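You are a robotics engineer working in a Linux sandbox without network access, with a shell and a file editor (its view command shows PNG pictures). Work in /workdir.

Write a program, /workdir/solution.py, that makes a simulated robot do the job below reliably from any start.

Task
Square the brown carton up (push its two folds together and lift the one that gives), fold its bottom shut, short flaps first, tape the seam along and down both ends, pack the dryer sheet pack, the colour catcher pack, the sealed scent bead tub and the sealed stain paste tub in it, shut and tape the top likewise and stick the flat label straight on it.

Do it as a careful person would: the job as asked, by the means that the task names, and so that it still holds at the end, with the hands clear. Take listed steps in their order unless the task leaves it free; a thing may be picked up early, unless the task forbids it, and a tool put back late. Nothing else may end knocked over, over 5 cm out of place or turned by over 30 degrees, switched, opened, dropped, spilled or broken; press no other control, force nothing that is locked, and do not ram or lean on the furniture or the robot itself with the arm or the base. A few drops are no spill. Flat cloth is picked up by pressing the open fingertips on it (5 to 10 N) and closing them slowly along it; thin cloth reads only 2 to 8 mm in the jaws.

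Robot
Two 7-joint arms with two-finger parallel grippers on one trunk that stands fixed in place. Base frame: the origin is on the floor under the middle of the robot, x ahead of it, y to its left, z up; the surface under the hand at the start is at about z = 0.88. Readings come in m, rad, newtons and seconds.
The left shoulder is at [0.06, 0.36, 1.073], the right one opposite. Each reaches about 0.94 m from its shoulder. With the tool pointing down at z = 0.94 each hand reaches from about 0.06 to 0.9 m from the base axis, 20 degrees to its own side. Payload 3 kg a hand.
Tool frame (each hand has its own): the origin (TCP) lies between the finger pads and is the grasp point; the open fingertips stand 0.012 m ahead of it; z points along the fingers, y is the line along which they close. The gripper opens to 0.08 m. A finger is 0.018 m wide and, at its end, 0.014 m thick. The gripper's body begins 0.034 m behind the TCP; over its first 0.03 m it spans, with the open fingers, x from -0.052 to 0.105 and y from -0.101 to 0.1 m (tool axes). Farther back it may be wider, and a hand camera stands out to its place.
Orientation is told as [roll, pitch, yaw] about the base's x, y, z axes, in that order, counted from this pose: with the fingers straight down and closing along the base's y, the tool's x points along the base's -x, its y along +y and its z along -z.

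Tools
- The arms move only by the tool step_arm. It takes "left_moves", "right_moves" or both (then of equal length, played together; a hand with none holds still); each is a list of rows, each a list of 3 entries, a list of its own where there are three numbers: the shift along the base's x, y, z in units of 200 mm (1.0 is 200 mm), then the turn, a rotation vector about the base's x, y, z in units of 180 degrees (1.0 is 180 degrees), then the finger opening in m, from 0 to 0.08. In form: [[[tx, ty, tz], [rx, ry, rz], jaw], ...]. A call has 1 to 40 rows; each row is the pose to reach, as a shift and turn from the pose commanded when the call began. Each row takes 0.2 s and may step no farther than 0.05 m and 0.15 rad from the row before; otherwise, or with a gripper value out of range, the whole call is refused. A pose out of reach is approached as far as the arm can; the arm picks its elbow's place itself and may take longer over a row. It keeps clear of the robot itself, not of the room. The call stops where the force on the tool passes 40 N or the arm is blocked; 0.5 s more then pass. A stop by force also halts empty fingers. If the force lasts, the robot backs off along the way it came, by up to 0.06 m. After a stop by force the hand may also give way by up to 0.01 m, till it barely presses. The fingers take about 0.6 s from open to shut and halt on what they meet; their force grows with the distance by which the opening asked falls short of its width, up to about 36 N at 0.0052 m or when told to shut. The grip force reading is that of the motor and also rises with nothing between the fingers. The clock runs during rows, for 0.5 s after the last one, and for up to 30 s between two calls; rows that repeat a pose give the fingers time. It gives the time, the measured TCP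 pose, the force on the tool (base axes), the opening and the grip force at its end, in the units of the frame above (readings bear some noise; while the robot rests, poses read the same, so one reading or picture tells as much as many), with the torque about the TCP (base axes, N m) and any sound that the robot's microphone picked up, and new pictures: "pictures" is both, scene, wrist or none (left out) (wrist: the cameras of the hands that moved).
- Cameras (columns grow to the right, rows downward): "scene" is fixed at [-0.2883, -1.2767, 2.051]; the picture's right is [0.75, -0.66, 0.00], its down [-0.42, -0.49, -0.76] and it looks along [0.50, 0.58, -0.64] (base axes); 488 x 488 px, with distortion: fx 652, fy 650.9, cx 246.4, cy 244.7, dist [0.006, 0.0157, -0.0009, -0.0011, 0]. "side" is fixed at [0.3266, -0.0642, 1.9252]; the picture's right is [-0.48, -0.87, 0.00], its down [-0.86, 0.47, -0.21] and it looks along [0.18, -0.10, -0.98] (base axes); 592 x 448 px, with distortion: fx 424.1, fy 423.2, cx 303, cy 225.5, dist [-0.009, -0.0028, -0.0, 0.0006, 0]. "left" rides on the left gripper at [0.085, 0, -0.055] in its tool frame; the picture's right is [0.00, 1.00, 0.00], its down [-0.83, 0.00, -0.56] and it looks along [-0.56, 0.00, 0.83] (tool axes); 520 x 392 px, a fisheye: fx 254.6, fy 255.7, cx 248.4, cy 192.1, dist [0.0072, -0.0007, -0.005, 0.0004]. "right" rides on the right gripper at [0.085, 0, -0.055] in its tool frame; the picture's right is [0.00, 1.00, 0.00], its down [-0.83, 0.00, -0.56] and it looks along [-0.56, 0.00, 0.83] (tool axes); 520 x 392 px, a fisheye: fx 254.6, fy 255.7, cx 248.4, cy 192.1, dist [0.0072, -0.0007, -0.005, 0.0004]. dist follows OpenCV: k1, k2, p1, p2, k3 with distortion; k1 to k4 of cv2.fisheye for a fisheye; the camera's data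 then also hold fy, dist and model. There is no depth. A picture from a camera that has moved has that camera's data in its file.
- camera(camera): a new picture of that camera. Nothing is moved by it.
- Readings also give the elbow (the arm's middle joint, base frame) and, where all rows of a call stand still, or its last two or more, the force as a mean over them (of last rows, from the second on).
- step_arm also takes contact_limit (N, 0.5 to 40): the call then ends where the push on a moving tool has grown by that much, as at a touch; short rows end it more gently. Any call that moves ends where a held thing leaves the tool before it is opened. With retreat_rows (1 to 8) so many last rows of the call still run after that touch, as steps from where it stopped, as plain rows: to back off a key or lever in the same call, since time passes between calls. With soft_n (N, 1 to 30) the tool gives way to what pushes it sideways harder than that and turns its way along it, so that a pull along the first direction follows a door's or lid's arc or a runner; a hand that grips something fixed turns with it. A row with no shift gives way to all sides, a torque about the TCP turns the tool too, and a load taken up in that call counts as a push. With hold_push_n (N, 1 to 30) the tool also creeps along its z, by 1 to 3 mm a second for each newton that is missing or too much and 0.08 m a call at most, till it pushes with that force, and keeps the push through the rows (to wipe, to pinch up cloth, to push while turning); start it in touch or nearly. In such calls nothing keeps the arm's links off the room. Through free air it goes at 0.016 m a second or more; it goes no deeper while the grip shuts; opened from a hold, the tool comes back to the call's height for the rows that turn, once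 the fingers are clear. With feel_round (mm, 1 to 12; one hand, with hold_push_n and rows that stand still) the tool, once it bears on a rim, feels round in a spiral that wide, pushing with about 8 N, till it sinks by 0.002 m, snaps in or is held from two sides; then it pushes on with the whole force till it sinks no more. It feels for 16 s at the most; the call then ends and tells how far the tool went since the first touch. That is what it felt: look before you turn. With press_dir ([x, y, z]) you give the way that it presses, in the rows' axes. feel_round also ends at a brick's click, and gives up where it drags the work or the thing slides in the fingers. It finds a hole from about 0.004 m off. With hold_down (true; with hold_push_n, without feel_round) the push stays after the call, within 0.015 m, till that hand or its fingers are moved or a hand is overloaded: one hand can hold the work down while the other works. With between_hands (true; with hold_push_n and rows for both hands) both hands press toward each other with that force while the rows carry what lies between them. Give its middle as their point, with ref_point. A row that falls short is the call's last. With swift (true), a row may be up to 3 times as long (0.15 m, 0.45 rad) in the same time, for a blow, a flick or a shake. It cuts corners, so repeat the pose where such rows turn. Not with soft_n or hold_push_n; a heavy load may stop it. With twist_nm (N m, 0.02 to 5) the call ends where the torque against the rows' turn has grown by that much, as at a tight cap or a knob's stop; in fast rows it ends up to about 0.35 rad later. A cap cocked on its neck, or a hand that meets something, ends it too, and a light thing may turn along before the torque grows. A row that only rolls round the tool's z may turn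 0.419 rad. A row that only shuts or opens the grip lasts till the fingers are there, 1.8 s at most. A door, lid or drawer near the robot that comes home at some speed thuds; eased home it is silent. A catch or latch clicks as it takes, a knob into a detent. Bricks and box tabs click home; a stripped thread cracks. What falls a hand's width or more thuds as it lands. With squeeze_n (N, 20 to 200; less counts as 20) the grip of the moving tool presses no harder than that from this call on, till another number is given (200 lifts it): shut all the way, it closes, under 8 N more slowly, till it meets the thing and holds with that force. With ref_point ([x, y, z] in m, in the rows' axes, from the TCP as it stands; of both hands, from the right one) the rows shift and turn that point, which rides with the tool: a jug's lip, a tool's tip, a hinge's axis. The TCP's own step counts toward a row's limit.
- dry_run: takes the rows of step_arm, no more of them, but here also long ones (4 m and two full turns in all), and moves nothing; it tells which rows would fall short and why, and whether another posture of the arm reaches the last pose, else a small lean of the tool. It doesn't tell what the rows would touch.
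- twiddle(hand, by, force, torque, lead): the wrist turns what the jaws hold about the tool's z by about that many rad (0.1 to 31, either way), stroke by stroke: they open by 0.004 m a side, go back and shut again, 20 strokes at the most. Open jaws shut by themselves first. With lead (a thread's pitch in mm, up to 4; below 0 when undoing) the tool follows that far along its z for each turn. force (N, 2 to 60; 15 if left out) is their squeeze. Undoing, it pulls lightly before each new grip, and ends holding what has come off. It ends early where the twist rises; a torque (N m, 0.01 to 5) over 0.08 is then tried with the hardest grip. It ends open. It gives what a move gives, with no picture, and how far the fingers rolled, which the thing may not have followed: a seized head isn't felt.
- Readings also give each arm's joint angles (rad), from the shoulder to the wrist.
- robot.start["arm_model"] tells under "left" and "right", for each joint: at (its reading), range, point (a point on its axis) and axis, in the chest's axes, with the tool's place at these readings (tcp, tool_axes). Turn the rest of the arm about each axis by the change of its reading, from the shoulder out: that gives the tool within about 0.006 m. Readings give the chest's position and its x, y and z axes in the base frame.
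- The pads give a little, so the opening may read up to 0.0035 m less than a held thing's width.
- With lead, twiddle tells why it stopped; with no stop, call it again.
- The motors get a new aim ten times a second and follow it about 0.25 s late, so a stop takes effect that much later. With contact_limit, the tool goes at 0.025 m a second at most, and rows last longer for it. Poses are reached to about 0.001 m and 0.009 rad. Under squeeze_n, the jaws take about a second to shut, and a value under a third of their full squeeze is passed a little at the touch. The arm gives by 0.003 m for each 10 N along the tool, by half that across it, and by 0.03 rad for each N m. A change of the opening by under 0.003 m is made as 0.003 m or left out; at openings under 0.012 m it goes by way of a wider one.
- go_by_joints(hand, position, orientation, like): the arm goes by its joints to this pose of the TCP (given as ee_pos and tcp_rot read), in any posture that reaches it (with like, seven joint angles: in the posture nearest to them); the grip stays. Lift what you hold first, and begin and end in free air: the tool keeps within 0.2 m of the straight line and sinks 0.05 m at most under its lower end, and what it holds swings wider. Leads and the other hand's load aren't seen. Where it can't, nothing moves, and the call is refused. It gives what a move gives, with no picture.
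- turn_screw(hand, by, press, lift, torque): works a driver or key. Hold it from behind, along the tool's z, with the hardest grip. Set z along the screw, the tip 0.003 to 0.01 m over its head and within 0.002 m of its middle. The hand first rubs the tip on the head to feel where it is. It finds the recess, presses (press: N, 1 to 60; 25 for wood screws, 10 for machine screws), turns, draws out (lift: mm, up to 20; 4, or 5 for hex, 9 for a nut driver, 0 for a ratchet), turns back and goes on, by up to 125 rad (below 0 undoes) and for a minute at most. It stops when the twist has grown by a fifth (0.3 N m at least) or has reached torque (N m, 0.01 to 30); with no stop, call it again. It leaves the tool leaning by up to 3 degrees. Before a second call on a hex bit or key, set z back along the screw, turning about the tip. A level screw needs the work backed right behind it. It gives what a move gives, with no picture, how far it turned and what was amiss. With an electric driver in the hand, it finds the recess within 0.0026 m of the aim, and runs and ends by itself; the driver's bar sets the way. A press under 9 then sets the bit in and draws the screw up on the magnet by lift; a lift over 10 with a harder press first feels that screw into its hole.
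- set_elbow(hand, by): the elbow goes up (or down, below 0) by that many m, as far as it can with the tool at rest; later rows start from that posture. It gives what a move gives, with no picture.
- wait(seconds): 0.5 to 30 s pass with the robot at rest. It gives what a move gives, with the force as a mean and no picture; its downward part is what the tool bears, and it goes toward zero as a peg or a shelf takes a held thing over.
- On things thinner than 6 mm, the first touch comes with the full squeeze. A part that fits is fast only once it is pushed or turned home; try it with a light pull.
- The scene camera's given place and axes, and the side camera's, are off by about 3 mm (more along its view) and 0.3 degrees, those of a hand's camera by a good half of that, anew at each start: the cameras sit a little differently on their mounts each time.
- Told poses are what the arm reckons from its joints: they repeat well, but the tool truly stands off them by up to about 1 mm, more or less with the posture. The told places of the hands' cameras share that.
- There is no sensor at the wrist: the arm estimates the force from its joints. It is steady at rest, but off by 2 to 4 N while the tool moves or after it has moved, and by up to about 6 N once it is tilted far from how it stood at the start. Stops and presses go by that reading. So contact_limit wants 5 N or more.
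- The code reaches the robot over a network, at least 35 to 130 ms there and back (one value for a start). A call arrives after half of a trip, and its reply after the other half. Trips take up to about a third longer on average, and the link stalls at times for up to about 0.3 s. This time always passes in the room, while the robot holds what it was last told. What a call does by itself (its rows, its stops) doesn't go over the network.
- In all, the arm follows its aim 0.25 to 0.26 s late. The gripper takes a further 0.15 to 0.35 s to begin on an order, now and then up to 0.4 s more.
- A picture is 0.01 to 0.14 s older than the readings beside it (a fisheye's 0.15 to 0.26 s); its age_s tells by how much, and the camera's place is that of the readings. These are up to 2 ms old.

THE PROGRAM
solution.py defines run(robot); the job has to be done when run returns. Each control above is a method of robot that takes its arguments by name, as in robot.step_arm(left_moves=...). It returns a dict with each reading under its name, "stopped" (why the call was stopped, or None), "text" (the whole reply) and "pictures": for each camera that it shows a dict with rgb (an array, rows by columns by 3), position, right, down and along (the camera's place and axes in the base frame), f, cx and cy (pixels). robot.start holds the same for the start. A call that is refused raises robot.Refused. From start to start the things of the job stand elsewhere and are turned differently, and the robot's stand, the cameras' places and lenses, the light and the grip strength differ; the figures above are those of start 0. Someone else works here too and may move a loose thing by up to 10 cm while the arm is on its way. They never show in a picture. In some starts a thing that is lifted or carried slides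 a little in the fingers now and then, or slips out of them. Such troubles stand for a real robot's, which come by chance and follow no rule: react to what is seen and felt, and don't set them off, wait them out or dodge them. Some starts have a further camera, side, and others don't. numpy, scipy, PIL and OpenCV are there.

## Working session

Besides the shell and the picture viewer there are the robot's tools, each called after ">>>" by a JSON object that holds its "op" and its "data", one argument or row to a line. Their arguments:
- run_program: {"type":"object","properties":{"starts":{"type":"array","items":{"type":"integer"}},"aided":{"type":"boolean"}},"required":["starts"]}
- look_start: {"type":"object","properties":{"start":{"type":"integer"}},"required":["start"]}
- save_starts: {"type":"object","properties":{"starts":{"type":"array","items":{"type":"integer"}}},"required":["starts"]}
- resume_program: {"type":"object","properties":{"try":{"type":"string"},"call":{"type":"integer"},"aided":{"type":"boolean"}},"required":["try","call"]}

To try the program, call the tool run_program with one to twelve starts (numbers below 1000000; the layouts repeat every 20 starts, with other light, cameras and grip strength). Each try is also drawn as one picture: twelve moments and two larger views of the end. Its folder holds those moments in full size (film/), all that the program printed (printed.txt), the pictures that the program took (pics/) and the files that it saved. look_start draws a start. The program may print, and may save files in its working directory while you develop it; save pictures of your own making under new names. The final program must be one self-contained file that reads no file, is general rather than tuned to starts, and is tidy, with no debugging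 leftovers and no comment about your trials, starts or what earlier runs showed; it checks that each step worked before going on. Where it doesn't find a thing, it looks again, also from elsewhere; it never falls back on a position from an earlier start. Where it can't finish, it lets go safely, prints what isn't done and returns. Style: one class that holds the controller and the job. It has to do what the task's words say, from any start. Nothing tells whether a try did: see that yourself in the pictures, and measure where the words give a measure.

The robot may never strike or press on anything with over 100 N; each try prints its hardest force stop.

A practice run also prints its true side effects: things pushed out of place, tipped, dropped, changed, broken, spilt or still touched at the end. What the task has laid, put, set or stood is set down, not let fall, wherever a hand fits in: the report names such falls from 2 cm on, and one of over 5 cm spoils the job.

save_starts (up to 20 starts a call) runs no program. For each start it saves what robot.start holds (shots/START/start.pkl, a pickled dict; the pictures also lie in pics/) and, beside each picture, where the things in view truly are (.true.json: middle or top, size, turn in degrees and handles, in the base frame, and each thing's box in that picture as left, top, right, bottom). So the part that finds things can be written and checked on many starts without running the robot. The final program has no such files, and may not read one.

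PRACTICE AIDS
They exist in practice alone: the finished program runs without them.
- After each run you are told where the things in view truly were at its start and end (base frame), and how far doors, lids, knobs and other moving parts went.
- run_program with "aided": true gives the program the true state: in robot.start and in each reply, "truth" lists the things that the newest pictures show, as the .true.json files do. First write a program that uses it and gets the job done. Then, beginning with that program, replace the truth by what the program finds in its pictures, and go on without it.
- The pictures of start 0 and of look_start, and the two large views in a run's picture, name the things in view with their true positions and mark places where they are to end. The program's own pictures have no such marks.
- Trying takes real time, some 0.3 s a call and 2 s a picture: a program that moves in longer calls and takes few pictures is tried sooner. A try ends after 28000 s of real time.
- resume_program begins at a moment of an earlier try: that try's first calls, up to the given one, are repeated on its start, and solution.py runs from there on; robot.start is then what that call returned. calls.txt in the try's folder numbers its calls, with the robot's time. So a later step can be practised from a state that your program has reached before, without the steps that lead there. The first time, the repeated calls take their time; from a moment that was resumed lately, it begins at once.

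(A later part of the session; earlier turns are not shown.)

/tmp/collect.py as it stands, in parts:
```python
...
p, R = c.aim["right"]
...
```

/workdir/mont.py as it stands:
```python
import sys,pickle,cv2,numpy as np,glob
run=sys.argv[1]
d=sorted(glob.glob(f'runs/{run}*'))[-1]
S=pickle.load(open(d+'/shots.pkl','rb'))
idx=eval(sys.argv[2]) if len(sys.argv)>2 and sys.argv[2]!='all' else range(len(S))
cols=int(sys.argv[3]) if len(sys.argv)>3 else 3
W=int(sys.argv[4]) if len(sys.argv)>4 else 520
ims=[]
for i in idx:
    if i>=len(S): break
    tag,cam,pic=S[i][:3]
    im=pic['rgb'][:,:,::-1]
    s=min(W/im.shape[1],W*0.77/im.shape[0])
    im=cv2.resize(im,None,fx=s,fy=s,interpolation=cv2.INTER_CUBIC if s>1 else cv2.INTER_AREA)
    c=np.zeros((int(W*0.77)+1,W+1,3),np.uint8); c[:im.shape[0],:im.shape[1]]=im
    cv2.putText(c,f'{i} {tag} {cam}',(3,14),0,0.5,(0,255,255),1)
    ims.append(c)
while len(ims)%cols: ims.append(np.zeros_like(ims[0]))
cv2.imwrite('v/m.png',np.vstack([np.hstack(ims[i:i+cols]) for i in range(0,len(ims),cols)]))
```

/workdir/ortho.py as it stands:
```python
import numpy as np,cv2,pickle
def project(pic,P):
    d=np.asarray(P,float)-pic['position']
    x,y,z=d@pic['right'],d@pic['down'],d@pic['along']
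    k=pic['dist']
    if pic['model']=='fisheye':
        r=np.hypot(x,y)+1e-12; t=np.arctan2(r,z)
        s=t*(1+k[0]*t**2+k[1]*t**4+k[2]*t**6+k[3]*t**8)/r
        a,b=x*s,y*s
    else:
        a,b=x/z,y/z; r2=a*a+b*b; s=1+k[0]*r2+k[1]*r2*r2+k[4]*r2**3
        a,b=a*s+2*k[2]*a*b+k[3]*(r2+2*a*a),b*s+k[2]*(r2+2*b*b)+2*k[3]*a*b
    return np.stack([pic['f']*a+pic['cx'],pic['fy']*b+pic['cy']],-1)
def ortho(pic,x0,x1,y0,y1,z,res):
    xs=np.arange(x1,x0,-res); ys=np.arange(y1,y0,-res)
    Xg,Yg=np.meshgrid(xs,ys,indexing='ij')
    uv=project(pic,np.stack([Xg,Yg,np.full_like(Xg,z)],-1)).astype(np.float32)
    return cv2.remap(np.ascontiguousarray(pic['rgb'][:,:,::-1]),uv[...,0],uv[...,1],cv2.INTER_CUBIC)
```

View /workdir/v/m1.png

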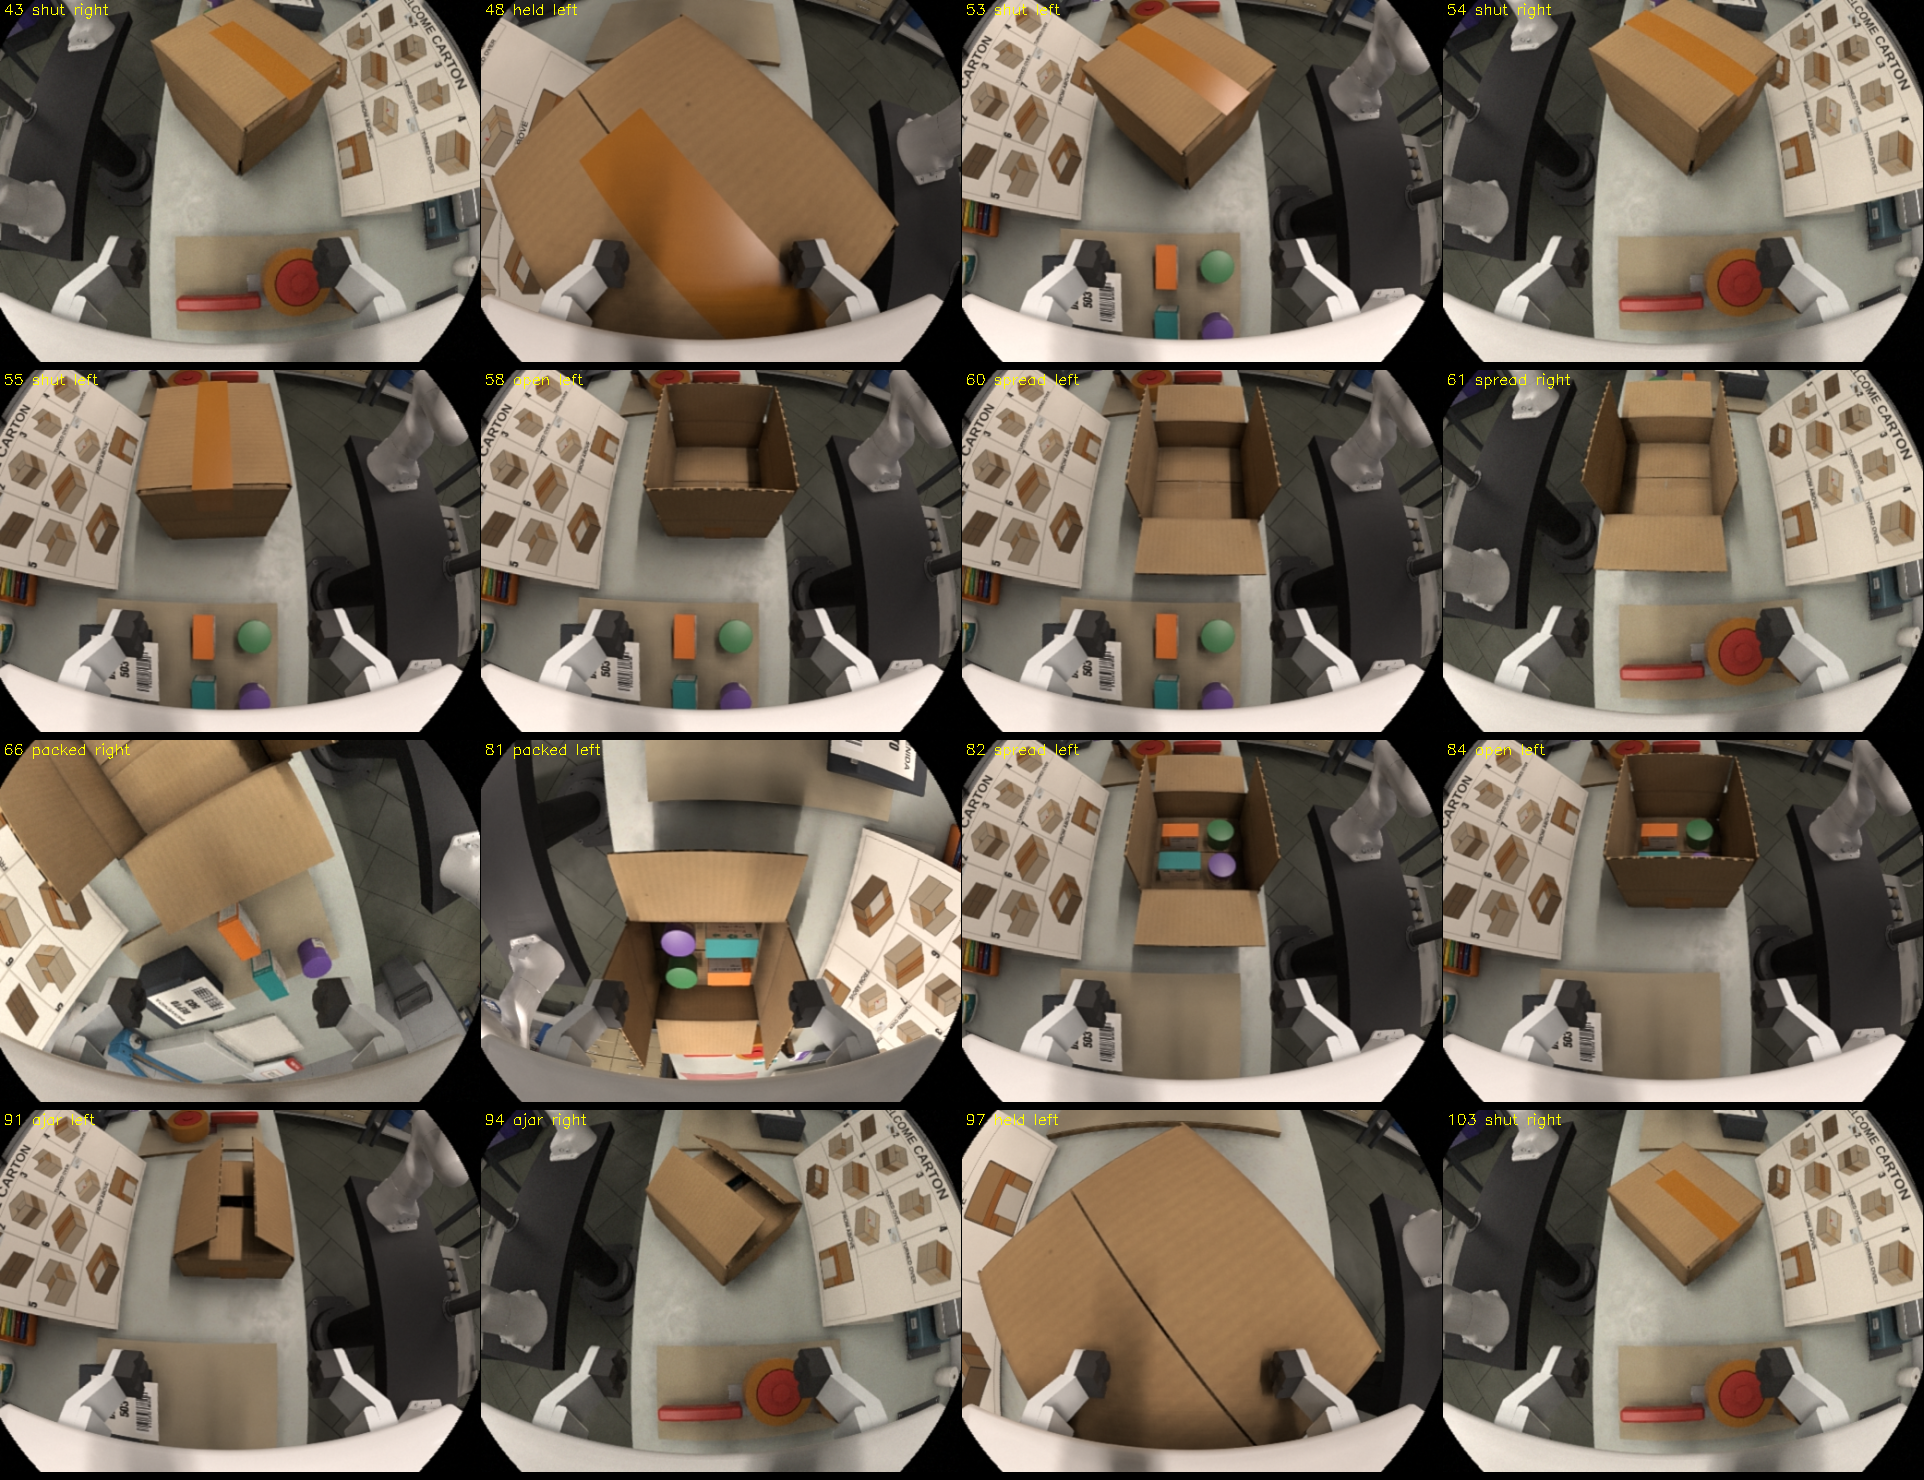

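View /workdir/v/m.png

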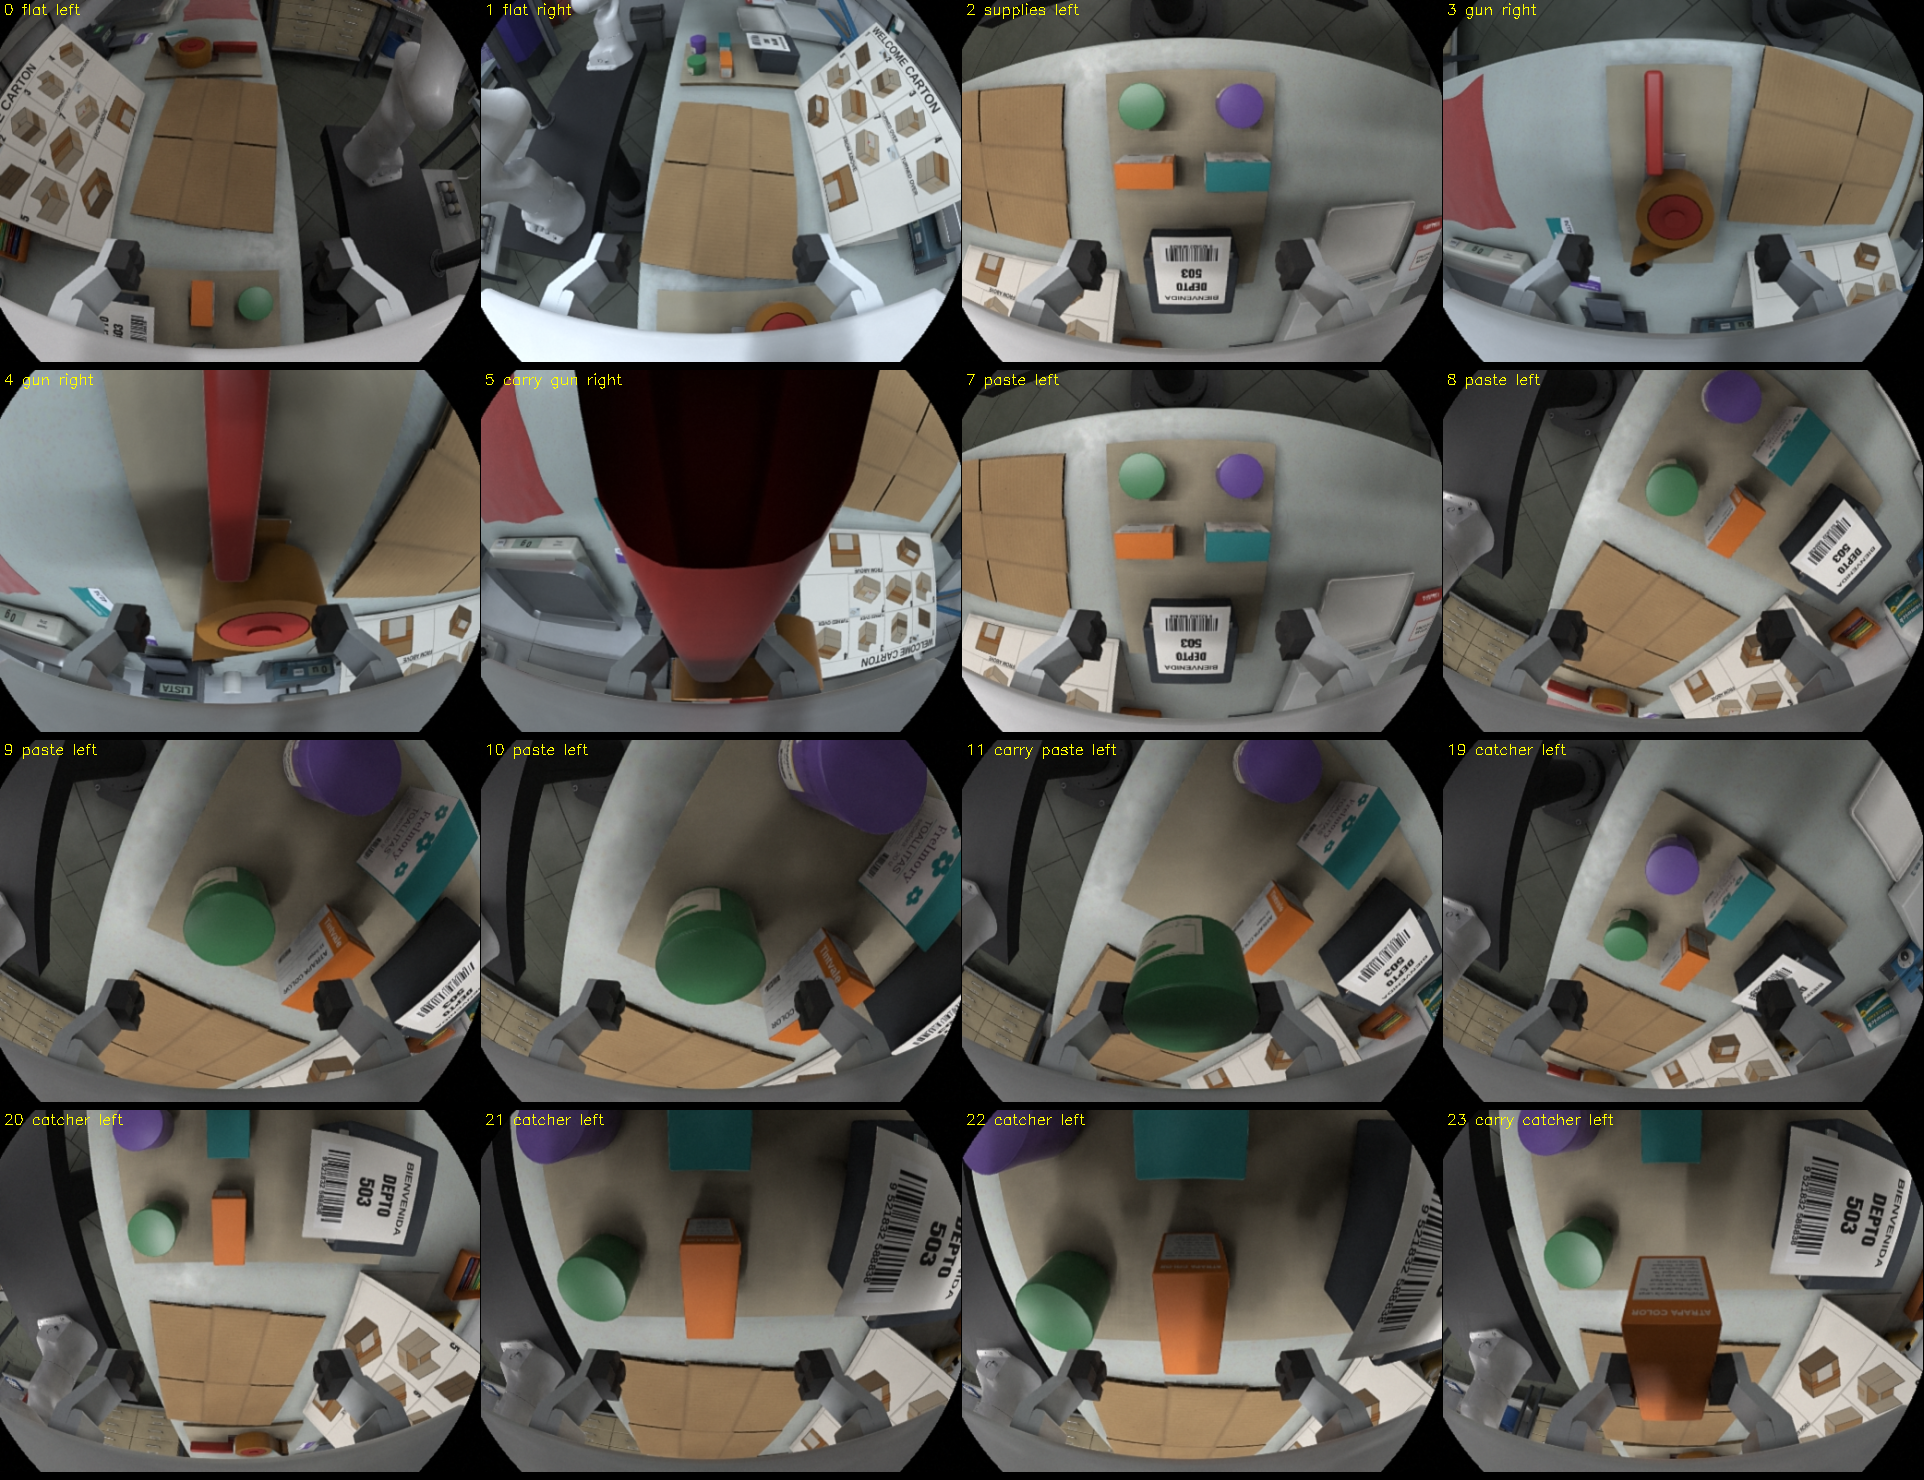

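```bash
cd /workdir; cat > /tmp/col.py <<'E'
import pickle,glob,sys,cv2,numpy as np
sys.path[:0]=['/workdir','/workdir/dev']
from ortho import project
from job import *
np.set_printoptions(precision=2,suppress=True,linewidth=200)
def lc(p): p=p.astype(float)+1; return np.stack([np.log(p[...,0]/p[...,1]),np.log(p[...,1]/p[...,2])],-1)
def white(pic):
    im=cv2.blur(pic['rgb'],(5,5))[::4,::4].reshape(-1,3); im=im[(im.min(1)>40)&(im.max(1)<240)]
    c=lc(im); m=np.zeros(2)
    for r in (.25,.15,.1,.1,.1): m=np.median(c[np.linalg.norm(c-m,axis=1)<r],0)
    return m
def samp(pic,P):
    u,v=np.round(project(pic,P)).astype(int); return pic['rgb'][v-2:v+3,u-2:u+3].reshape(-1,3).mean(0)
for d in sorted(glob.glob('runs/064*')):
    S=pickle.load(open(d+'/shots.pkl','rb'))
    T={}
    for s in S[:4]: T.update(s[3])
    b=np.array(T['supplies work board']['centre']); spot=b+[-.065,-.34,-.006]
    for i in (0,1):
        pic=S[i][2]; w=white(pic)
        out={'hand':pic['rgb'][375:385,150:200].reshape(-1,3).mean(0),'cart':samp(pic,spot+[0.03,0.05,.007]),'board':samp(pic,b+[-.08,-.09,.006]),'table':samp(pic,spot+[-.12,0.215,0]),
        'orange':samp(pic,np.array(T['colour catcher pack']['centre'])+[0,0,.023]),'green':samp(pic,np.array(T['sealed stain paste tub']['centre'])+[0,0,.02])}
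        print(d[-7:],i,w,' '.join('%s %s %3d'%(k,lc(v)-w,v.max()) for k,v in out.items()))
    print('     whites',*[white(s[2]) for s in S if s[1]=='left'][:9])
E
python3 /tmp/col.py
```

```text
_start0 0 [-0.1  -0.04] hand [ 0.01 -0.03] 172 cart [0.22 0.3 ] 102 board [0.07 0.12]  93 table [-0.02 -0.01] 162 orange [0.6  0.64] 139 green [-0.33  0.2 ] 112
_start0 1 [0.   0.02] hand [ 0.   -0.04] 198 cart [0.23 0.29] 124 board [0.07 0.12] 111 table [-0.03  0.01] 147 orange [0.63 0.86] 168 green [-0.63  0.39]  99
     whites [-0.1  -0.04] [-0.12 -0.03] [-0.12 -0.03] [-0.12 -0.03] [-0.12 -0.04] [-0.12 -0.03] [-0.12 -0.03] [-0.12 -0.04] [-0.12 -0.03]
_start1 0 [-0.02 -0.03] hand [ 0.   -0.02] 171 cart [0.22 0.3 ] 114 board [0.06 0.12] 102 table [-0.03 -0.  ] 164 orange [0.6  0.63] 155 green [-0.32  0.19] 116
_start1 1 [ 0.02 -0.01] hand [-0.   -0.03] 189 cart [0.22 0.3 ] 115 board [0.07 0.11] 101 table [-0.03  0.01] 130 orange [0.64 0.87] 152 green [-0.65  0.4 ]  89
     whites [-0.02 -0.03] [-0.04 -0.02] [-0.04 -0.02] [-0.03 -0.03] [-0.03 -0.03] [-0.03 -0.03] [-0.03 -0.03] [-0.03 -0.03] [-0.03 -0.03]
start10 0 [0.01 0.02] hand [ 0.   -0.03] 145 cart [0.22 0.31]  99 board [0.06 0.13]  88 table [-0.02 -0.  ] 134 orange [0.61 0.66] 138 green [-0.3   0.18]  99
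start10 1 [-0.07 -0.03] hand [ 0.01 -0.02] 250 cart [0.21 0.3 ] 144 board [0.07 0.12] 131 table [-0.02  0.  ] 176 orange [0.61 0.82] 189 green [-0.64  0.39] 123
     whites [0.01 0.02] [-0.02  0.03] [-0.02  0.03] [-0.01  0.02] [-0.01  0.02] [-0.01  0.02] [-0.01  0.02] [-0.01  0.02] [-0.01  0.02]
start12 0 [-0.03  0.  ] hand [ 0.01 -0.03] 197 cart [0.22 0.29] 119 board [0.07 0.12] 114 table [-0.02 -0.01] 179 orange [0.59 0.62] 175 green [-0.31  0.19] 131
start12 1 [0.01 0.01] hand [ 0.   -0.03] 175 cart [0.22 0.31] 101 board [0.07 0.12]  93 table [-0.03  0.01] 120 orange [0.64 0.9 ] 138 green [-0.67  0.41]  78
     whites [-0.03  0.  ] [-0.05  0.01] [-0.05  0.  ] [-0.04  0.  ] [-0.04  0.  ] [-0.04  0.  ] [-0.04  0.  ] [-0.04  0.  ] [-0.04  0.  ]
start13 0 [-0.02 -0.02] hand [ 0.01 -0.03] 195 cart [0.23 0.29] 129 board [0.07 0.12] 113 table [-0.02 -0.01] 177 orange [0.58 0.63] 176 green [-0.33  0.2 ] 128
start13 1 [-0.08 -0.07] hand [ 0.01 -0.03] 251 cart [0.22 0.29] 139 board [0.07 0.11] 122 table [-0.01  0.01] 177 orange [0.62 0.8 ] 177 green [-0.63  0.38] 114
     whites [-0.02 -0.02] [-0.04 -0.01] [-0.04 -0.01] [-0.03 -0.02] [-0.02 -0.03] [-0.03 -0.02] [-0.03 -0.03] [-0.03 -0.03] [-0.03 -0.02]
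_start2 0 [0.02 0.07] hand [ 0.   -0.03] 172 cart [0.22 0.31] 123 board [0.07 0.12] 110 table [-0.02 -0.01] 165 orange [0.59 0.67] 169 green [-0.3   0.21] 118
_start2 1 [0.02 0.07] hand [ 0.   -0.03] 194 cart [0.23 0.31] 125 board [0.08 0.13] 118 table [-0.04  0.01] 141 orange [0.63 0.89] 168 green [-0.64  0.41]  98
     whites [0.02 0.07] [0.   0.07] [0.   0.07] [0.01 0.06] [0.01 0.06] [0.01 0.06] [0.   0.06] [0.   0.06] [0.01 0.06]
_start3 0 [0.09 0.07] hand [ 0.01 -0.02] 152 cart [0.23 0.32] 117 board [0.07 0.13] 108 table [-0.01 -0.02] 155 orange [0.6  0.68] 155 green [-0.29  0.2 ] 108
_start3 1 [-0.02  0.05] hand [ 0.   -0.03] 212 cart [0.22 0.32] 131 board [0.07 0.13] 113 table [-0.02  0.01] 151 orange [0.63 0.88] 164 green [-0.65  0.4 ] 102
     whites [0.09 0.07] [0.07 0.07] [0.07 0.07] [0.08 0.07] [0.08 0.06] [0.08 0.06] [0.08 0.06] [0.08 0.06] [0.08 0.07]
_start4 0 [-0.01 -0.01] hand [ 0.   -0.03] 165 cart [0.22 0.3 ] 109 board [0.07 0.13]  99 table [-0.02 -0.  ] 154 orange [0.6  0.64] 152 green [-0.32  0.19] 113
_start4 1 [-0.01  0.  ] hand [ 0.   -0.03] 206 cart [0.21 0.28] 111 board [0.06 0.12] 105 table [-0.04  0.  ] 136 orange [0.64 0.87] 155 green [-0.65  0.4 ]  92
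     whites [-0.01 -0.01] [-0.03  0.  ] [-0.03  0.  ] [-0.02 -0.01] [-0.02 -0.01] [-0.02 -0.01] [-0.02 -0.01] [-0.02 -0.01] [-0.02 -0.01]
_start5 0 [-0.01  0.01] hand [ 0.   -0.03] 146 cart [0.22 0.3 ] 100 board [0.07 0.12]  89 table [-0.03 -0.  ] 135 orange [0.62 0.68] 135 green [-0.33  0.2 ]  97
_start5 1 [-0.04 -0.01] hand [ 0.   -0.03] 205 cart [0.22 0.3 ] 113 board [0.06 0.12] 101 table [-0.03  0.  ] 132 orange [0.64 0.87] 145 green [-0.66  0.4 ]  89
     whites [-0.01  0.01] [-0.03  0.02] [-0.03  0.02] [-0.02  0.01] [-0.02  0.01] [-0.02  0.01] [-0.02  0.01] [-0.02  0.01] [-0.02  0.01]
_start6 0 [-0.01  0.04] hand [ 0.   -0.03] 168 cart [0.22 0.31] 117 board [0.07 0.14] 105 table [-0.02  0.  ] 159 orange [0.6  0.67] 159 green [-0.32  0.22] 113
_start6 1 [0.01 0.05] hand [ 0.   -0.03] 226 cart [0.22 0.32] 134 board [0.07 0.13] 124 table [-0.03  0.01] 152 orange [0.63 0.88] 173 green [-0.63  0.41] 103
     whites [-0.01  0.04] [-0.03  0.05] [-0.03  0.06] [-0.02  0.04] [-0.02  0.04] [-0.02  0.04] [-0.02  0.04] [-0.02  0.04] [-0.02  0.04]
_start7 0 [0.01 0.04] hand [ 0.   -0.03] 173 cart [0.22 0.31] 123 board [0.07 0.13] 110 table [-0.02 -0.  ] 158 orange [0.59 0.67] 165 green [-0.32  0.21] 117
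_start7 1 [0.02 0.05] hand [ 0.   -0.04] 159 cart [0.23 0.32]  98 board [0.07 0.13]  87 table [0.09 0.13] 102 orange [0.65 0.94] 129 green [-0.67  0.42]  73
     whites [0.01 0.04] [-0.01  0.05] [-0.01  0.05] [0.   0.03] [0.   0.03] [0.   0.03] [0.   0.03] [0.   0.03] [0.   0.03]
_start8 0 [0.   0.05] hand [ 0.01 -0.03] 184 cart [0.23 0.3 ] 124 board [0.07 0.13] 114 table [-0.02 -0.01] 167 orange [0.59 0.65] 170 green [-0.28  0.18] 125
_start8 1 [0.   0.05] hand [ 0.01 -0.03] 233 cart [0.23 0.29] 147 board [0.07 0.12] 134 table [-0.02  0.  ] 168 orange [0.63 0.86] 193 green [-0.62  0.39] 114
     whites [0.   0.05] [-0.02  0.05] [-0.02  0.05] [-0.01  0.05] [-0.01  0.05] [-0.01  0.05] [-0.01  0.05] [-0.01  0.05] [-0.01  0.05]
```

```bash
cd /workdir; python3 mont.py 063 "[9,10,11,12,13,14,15,16,17]" 3 520; cp v/m.png v/m1.png;  python3 mont.py 062 "[63,64,68,69,73,74,78,79,39,41,19,20]" 4 480
```

```text
(no output)
```

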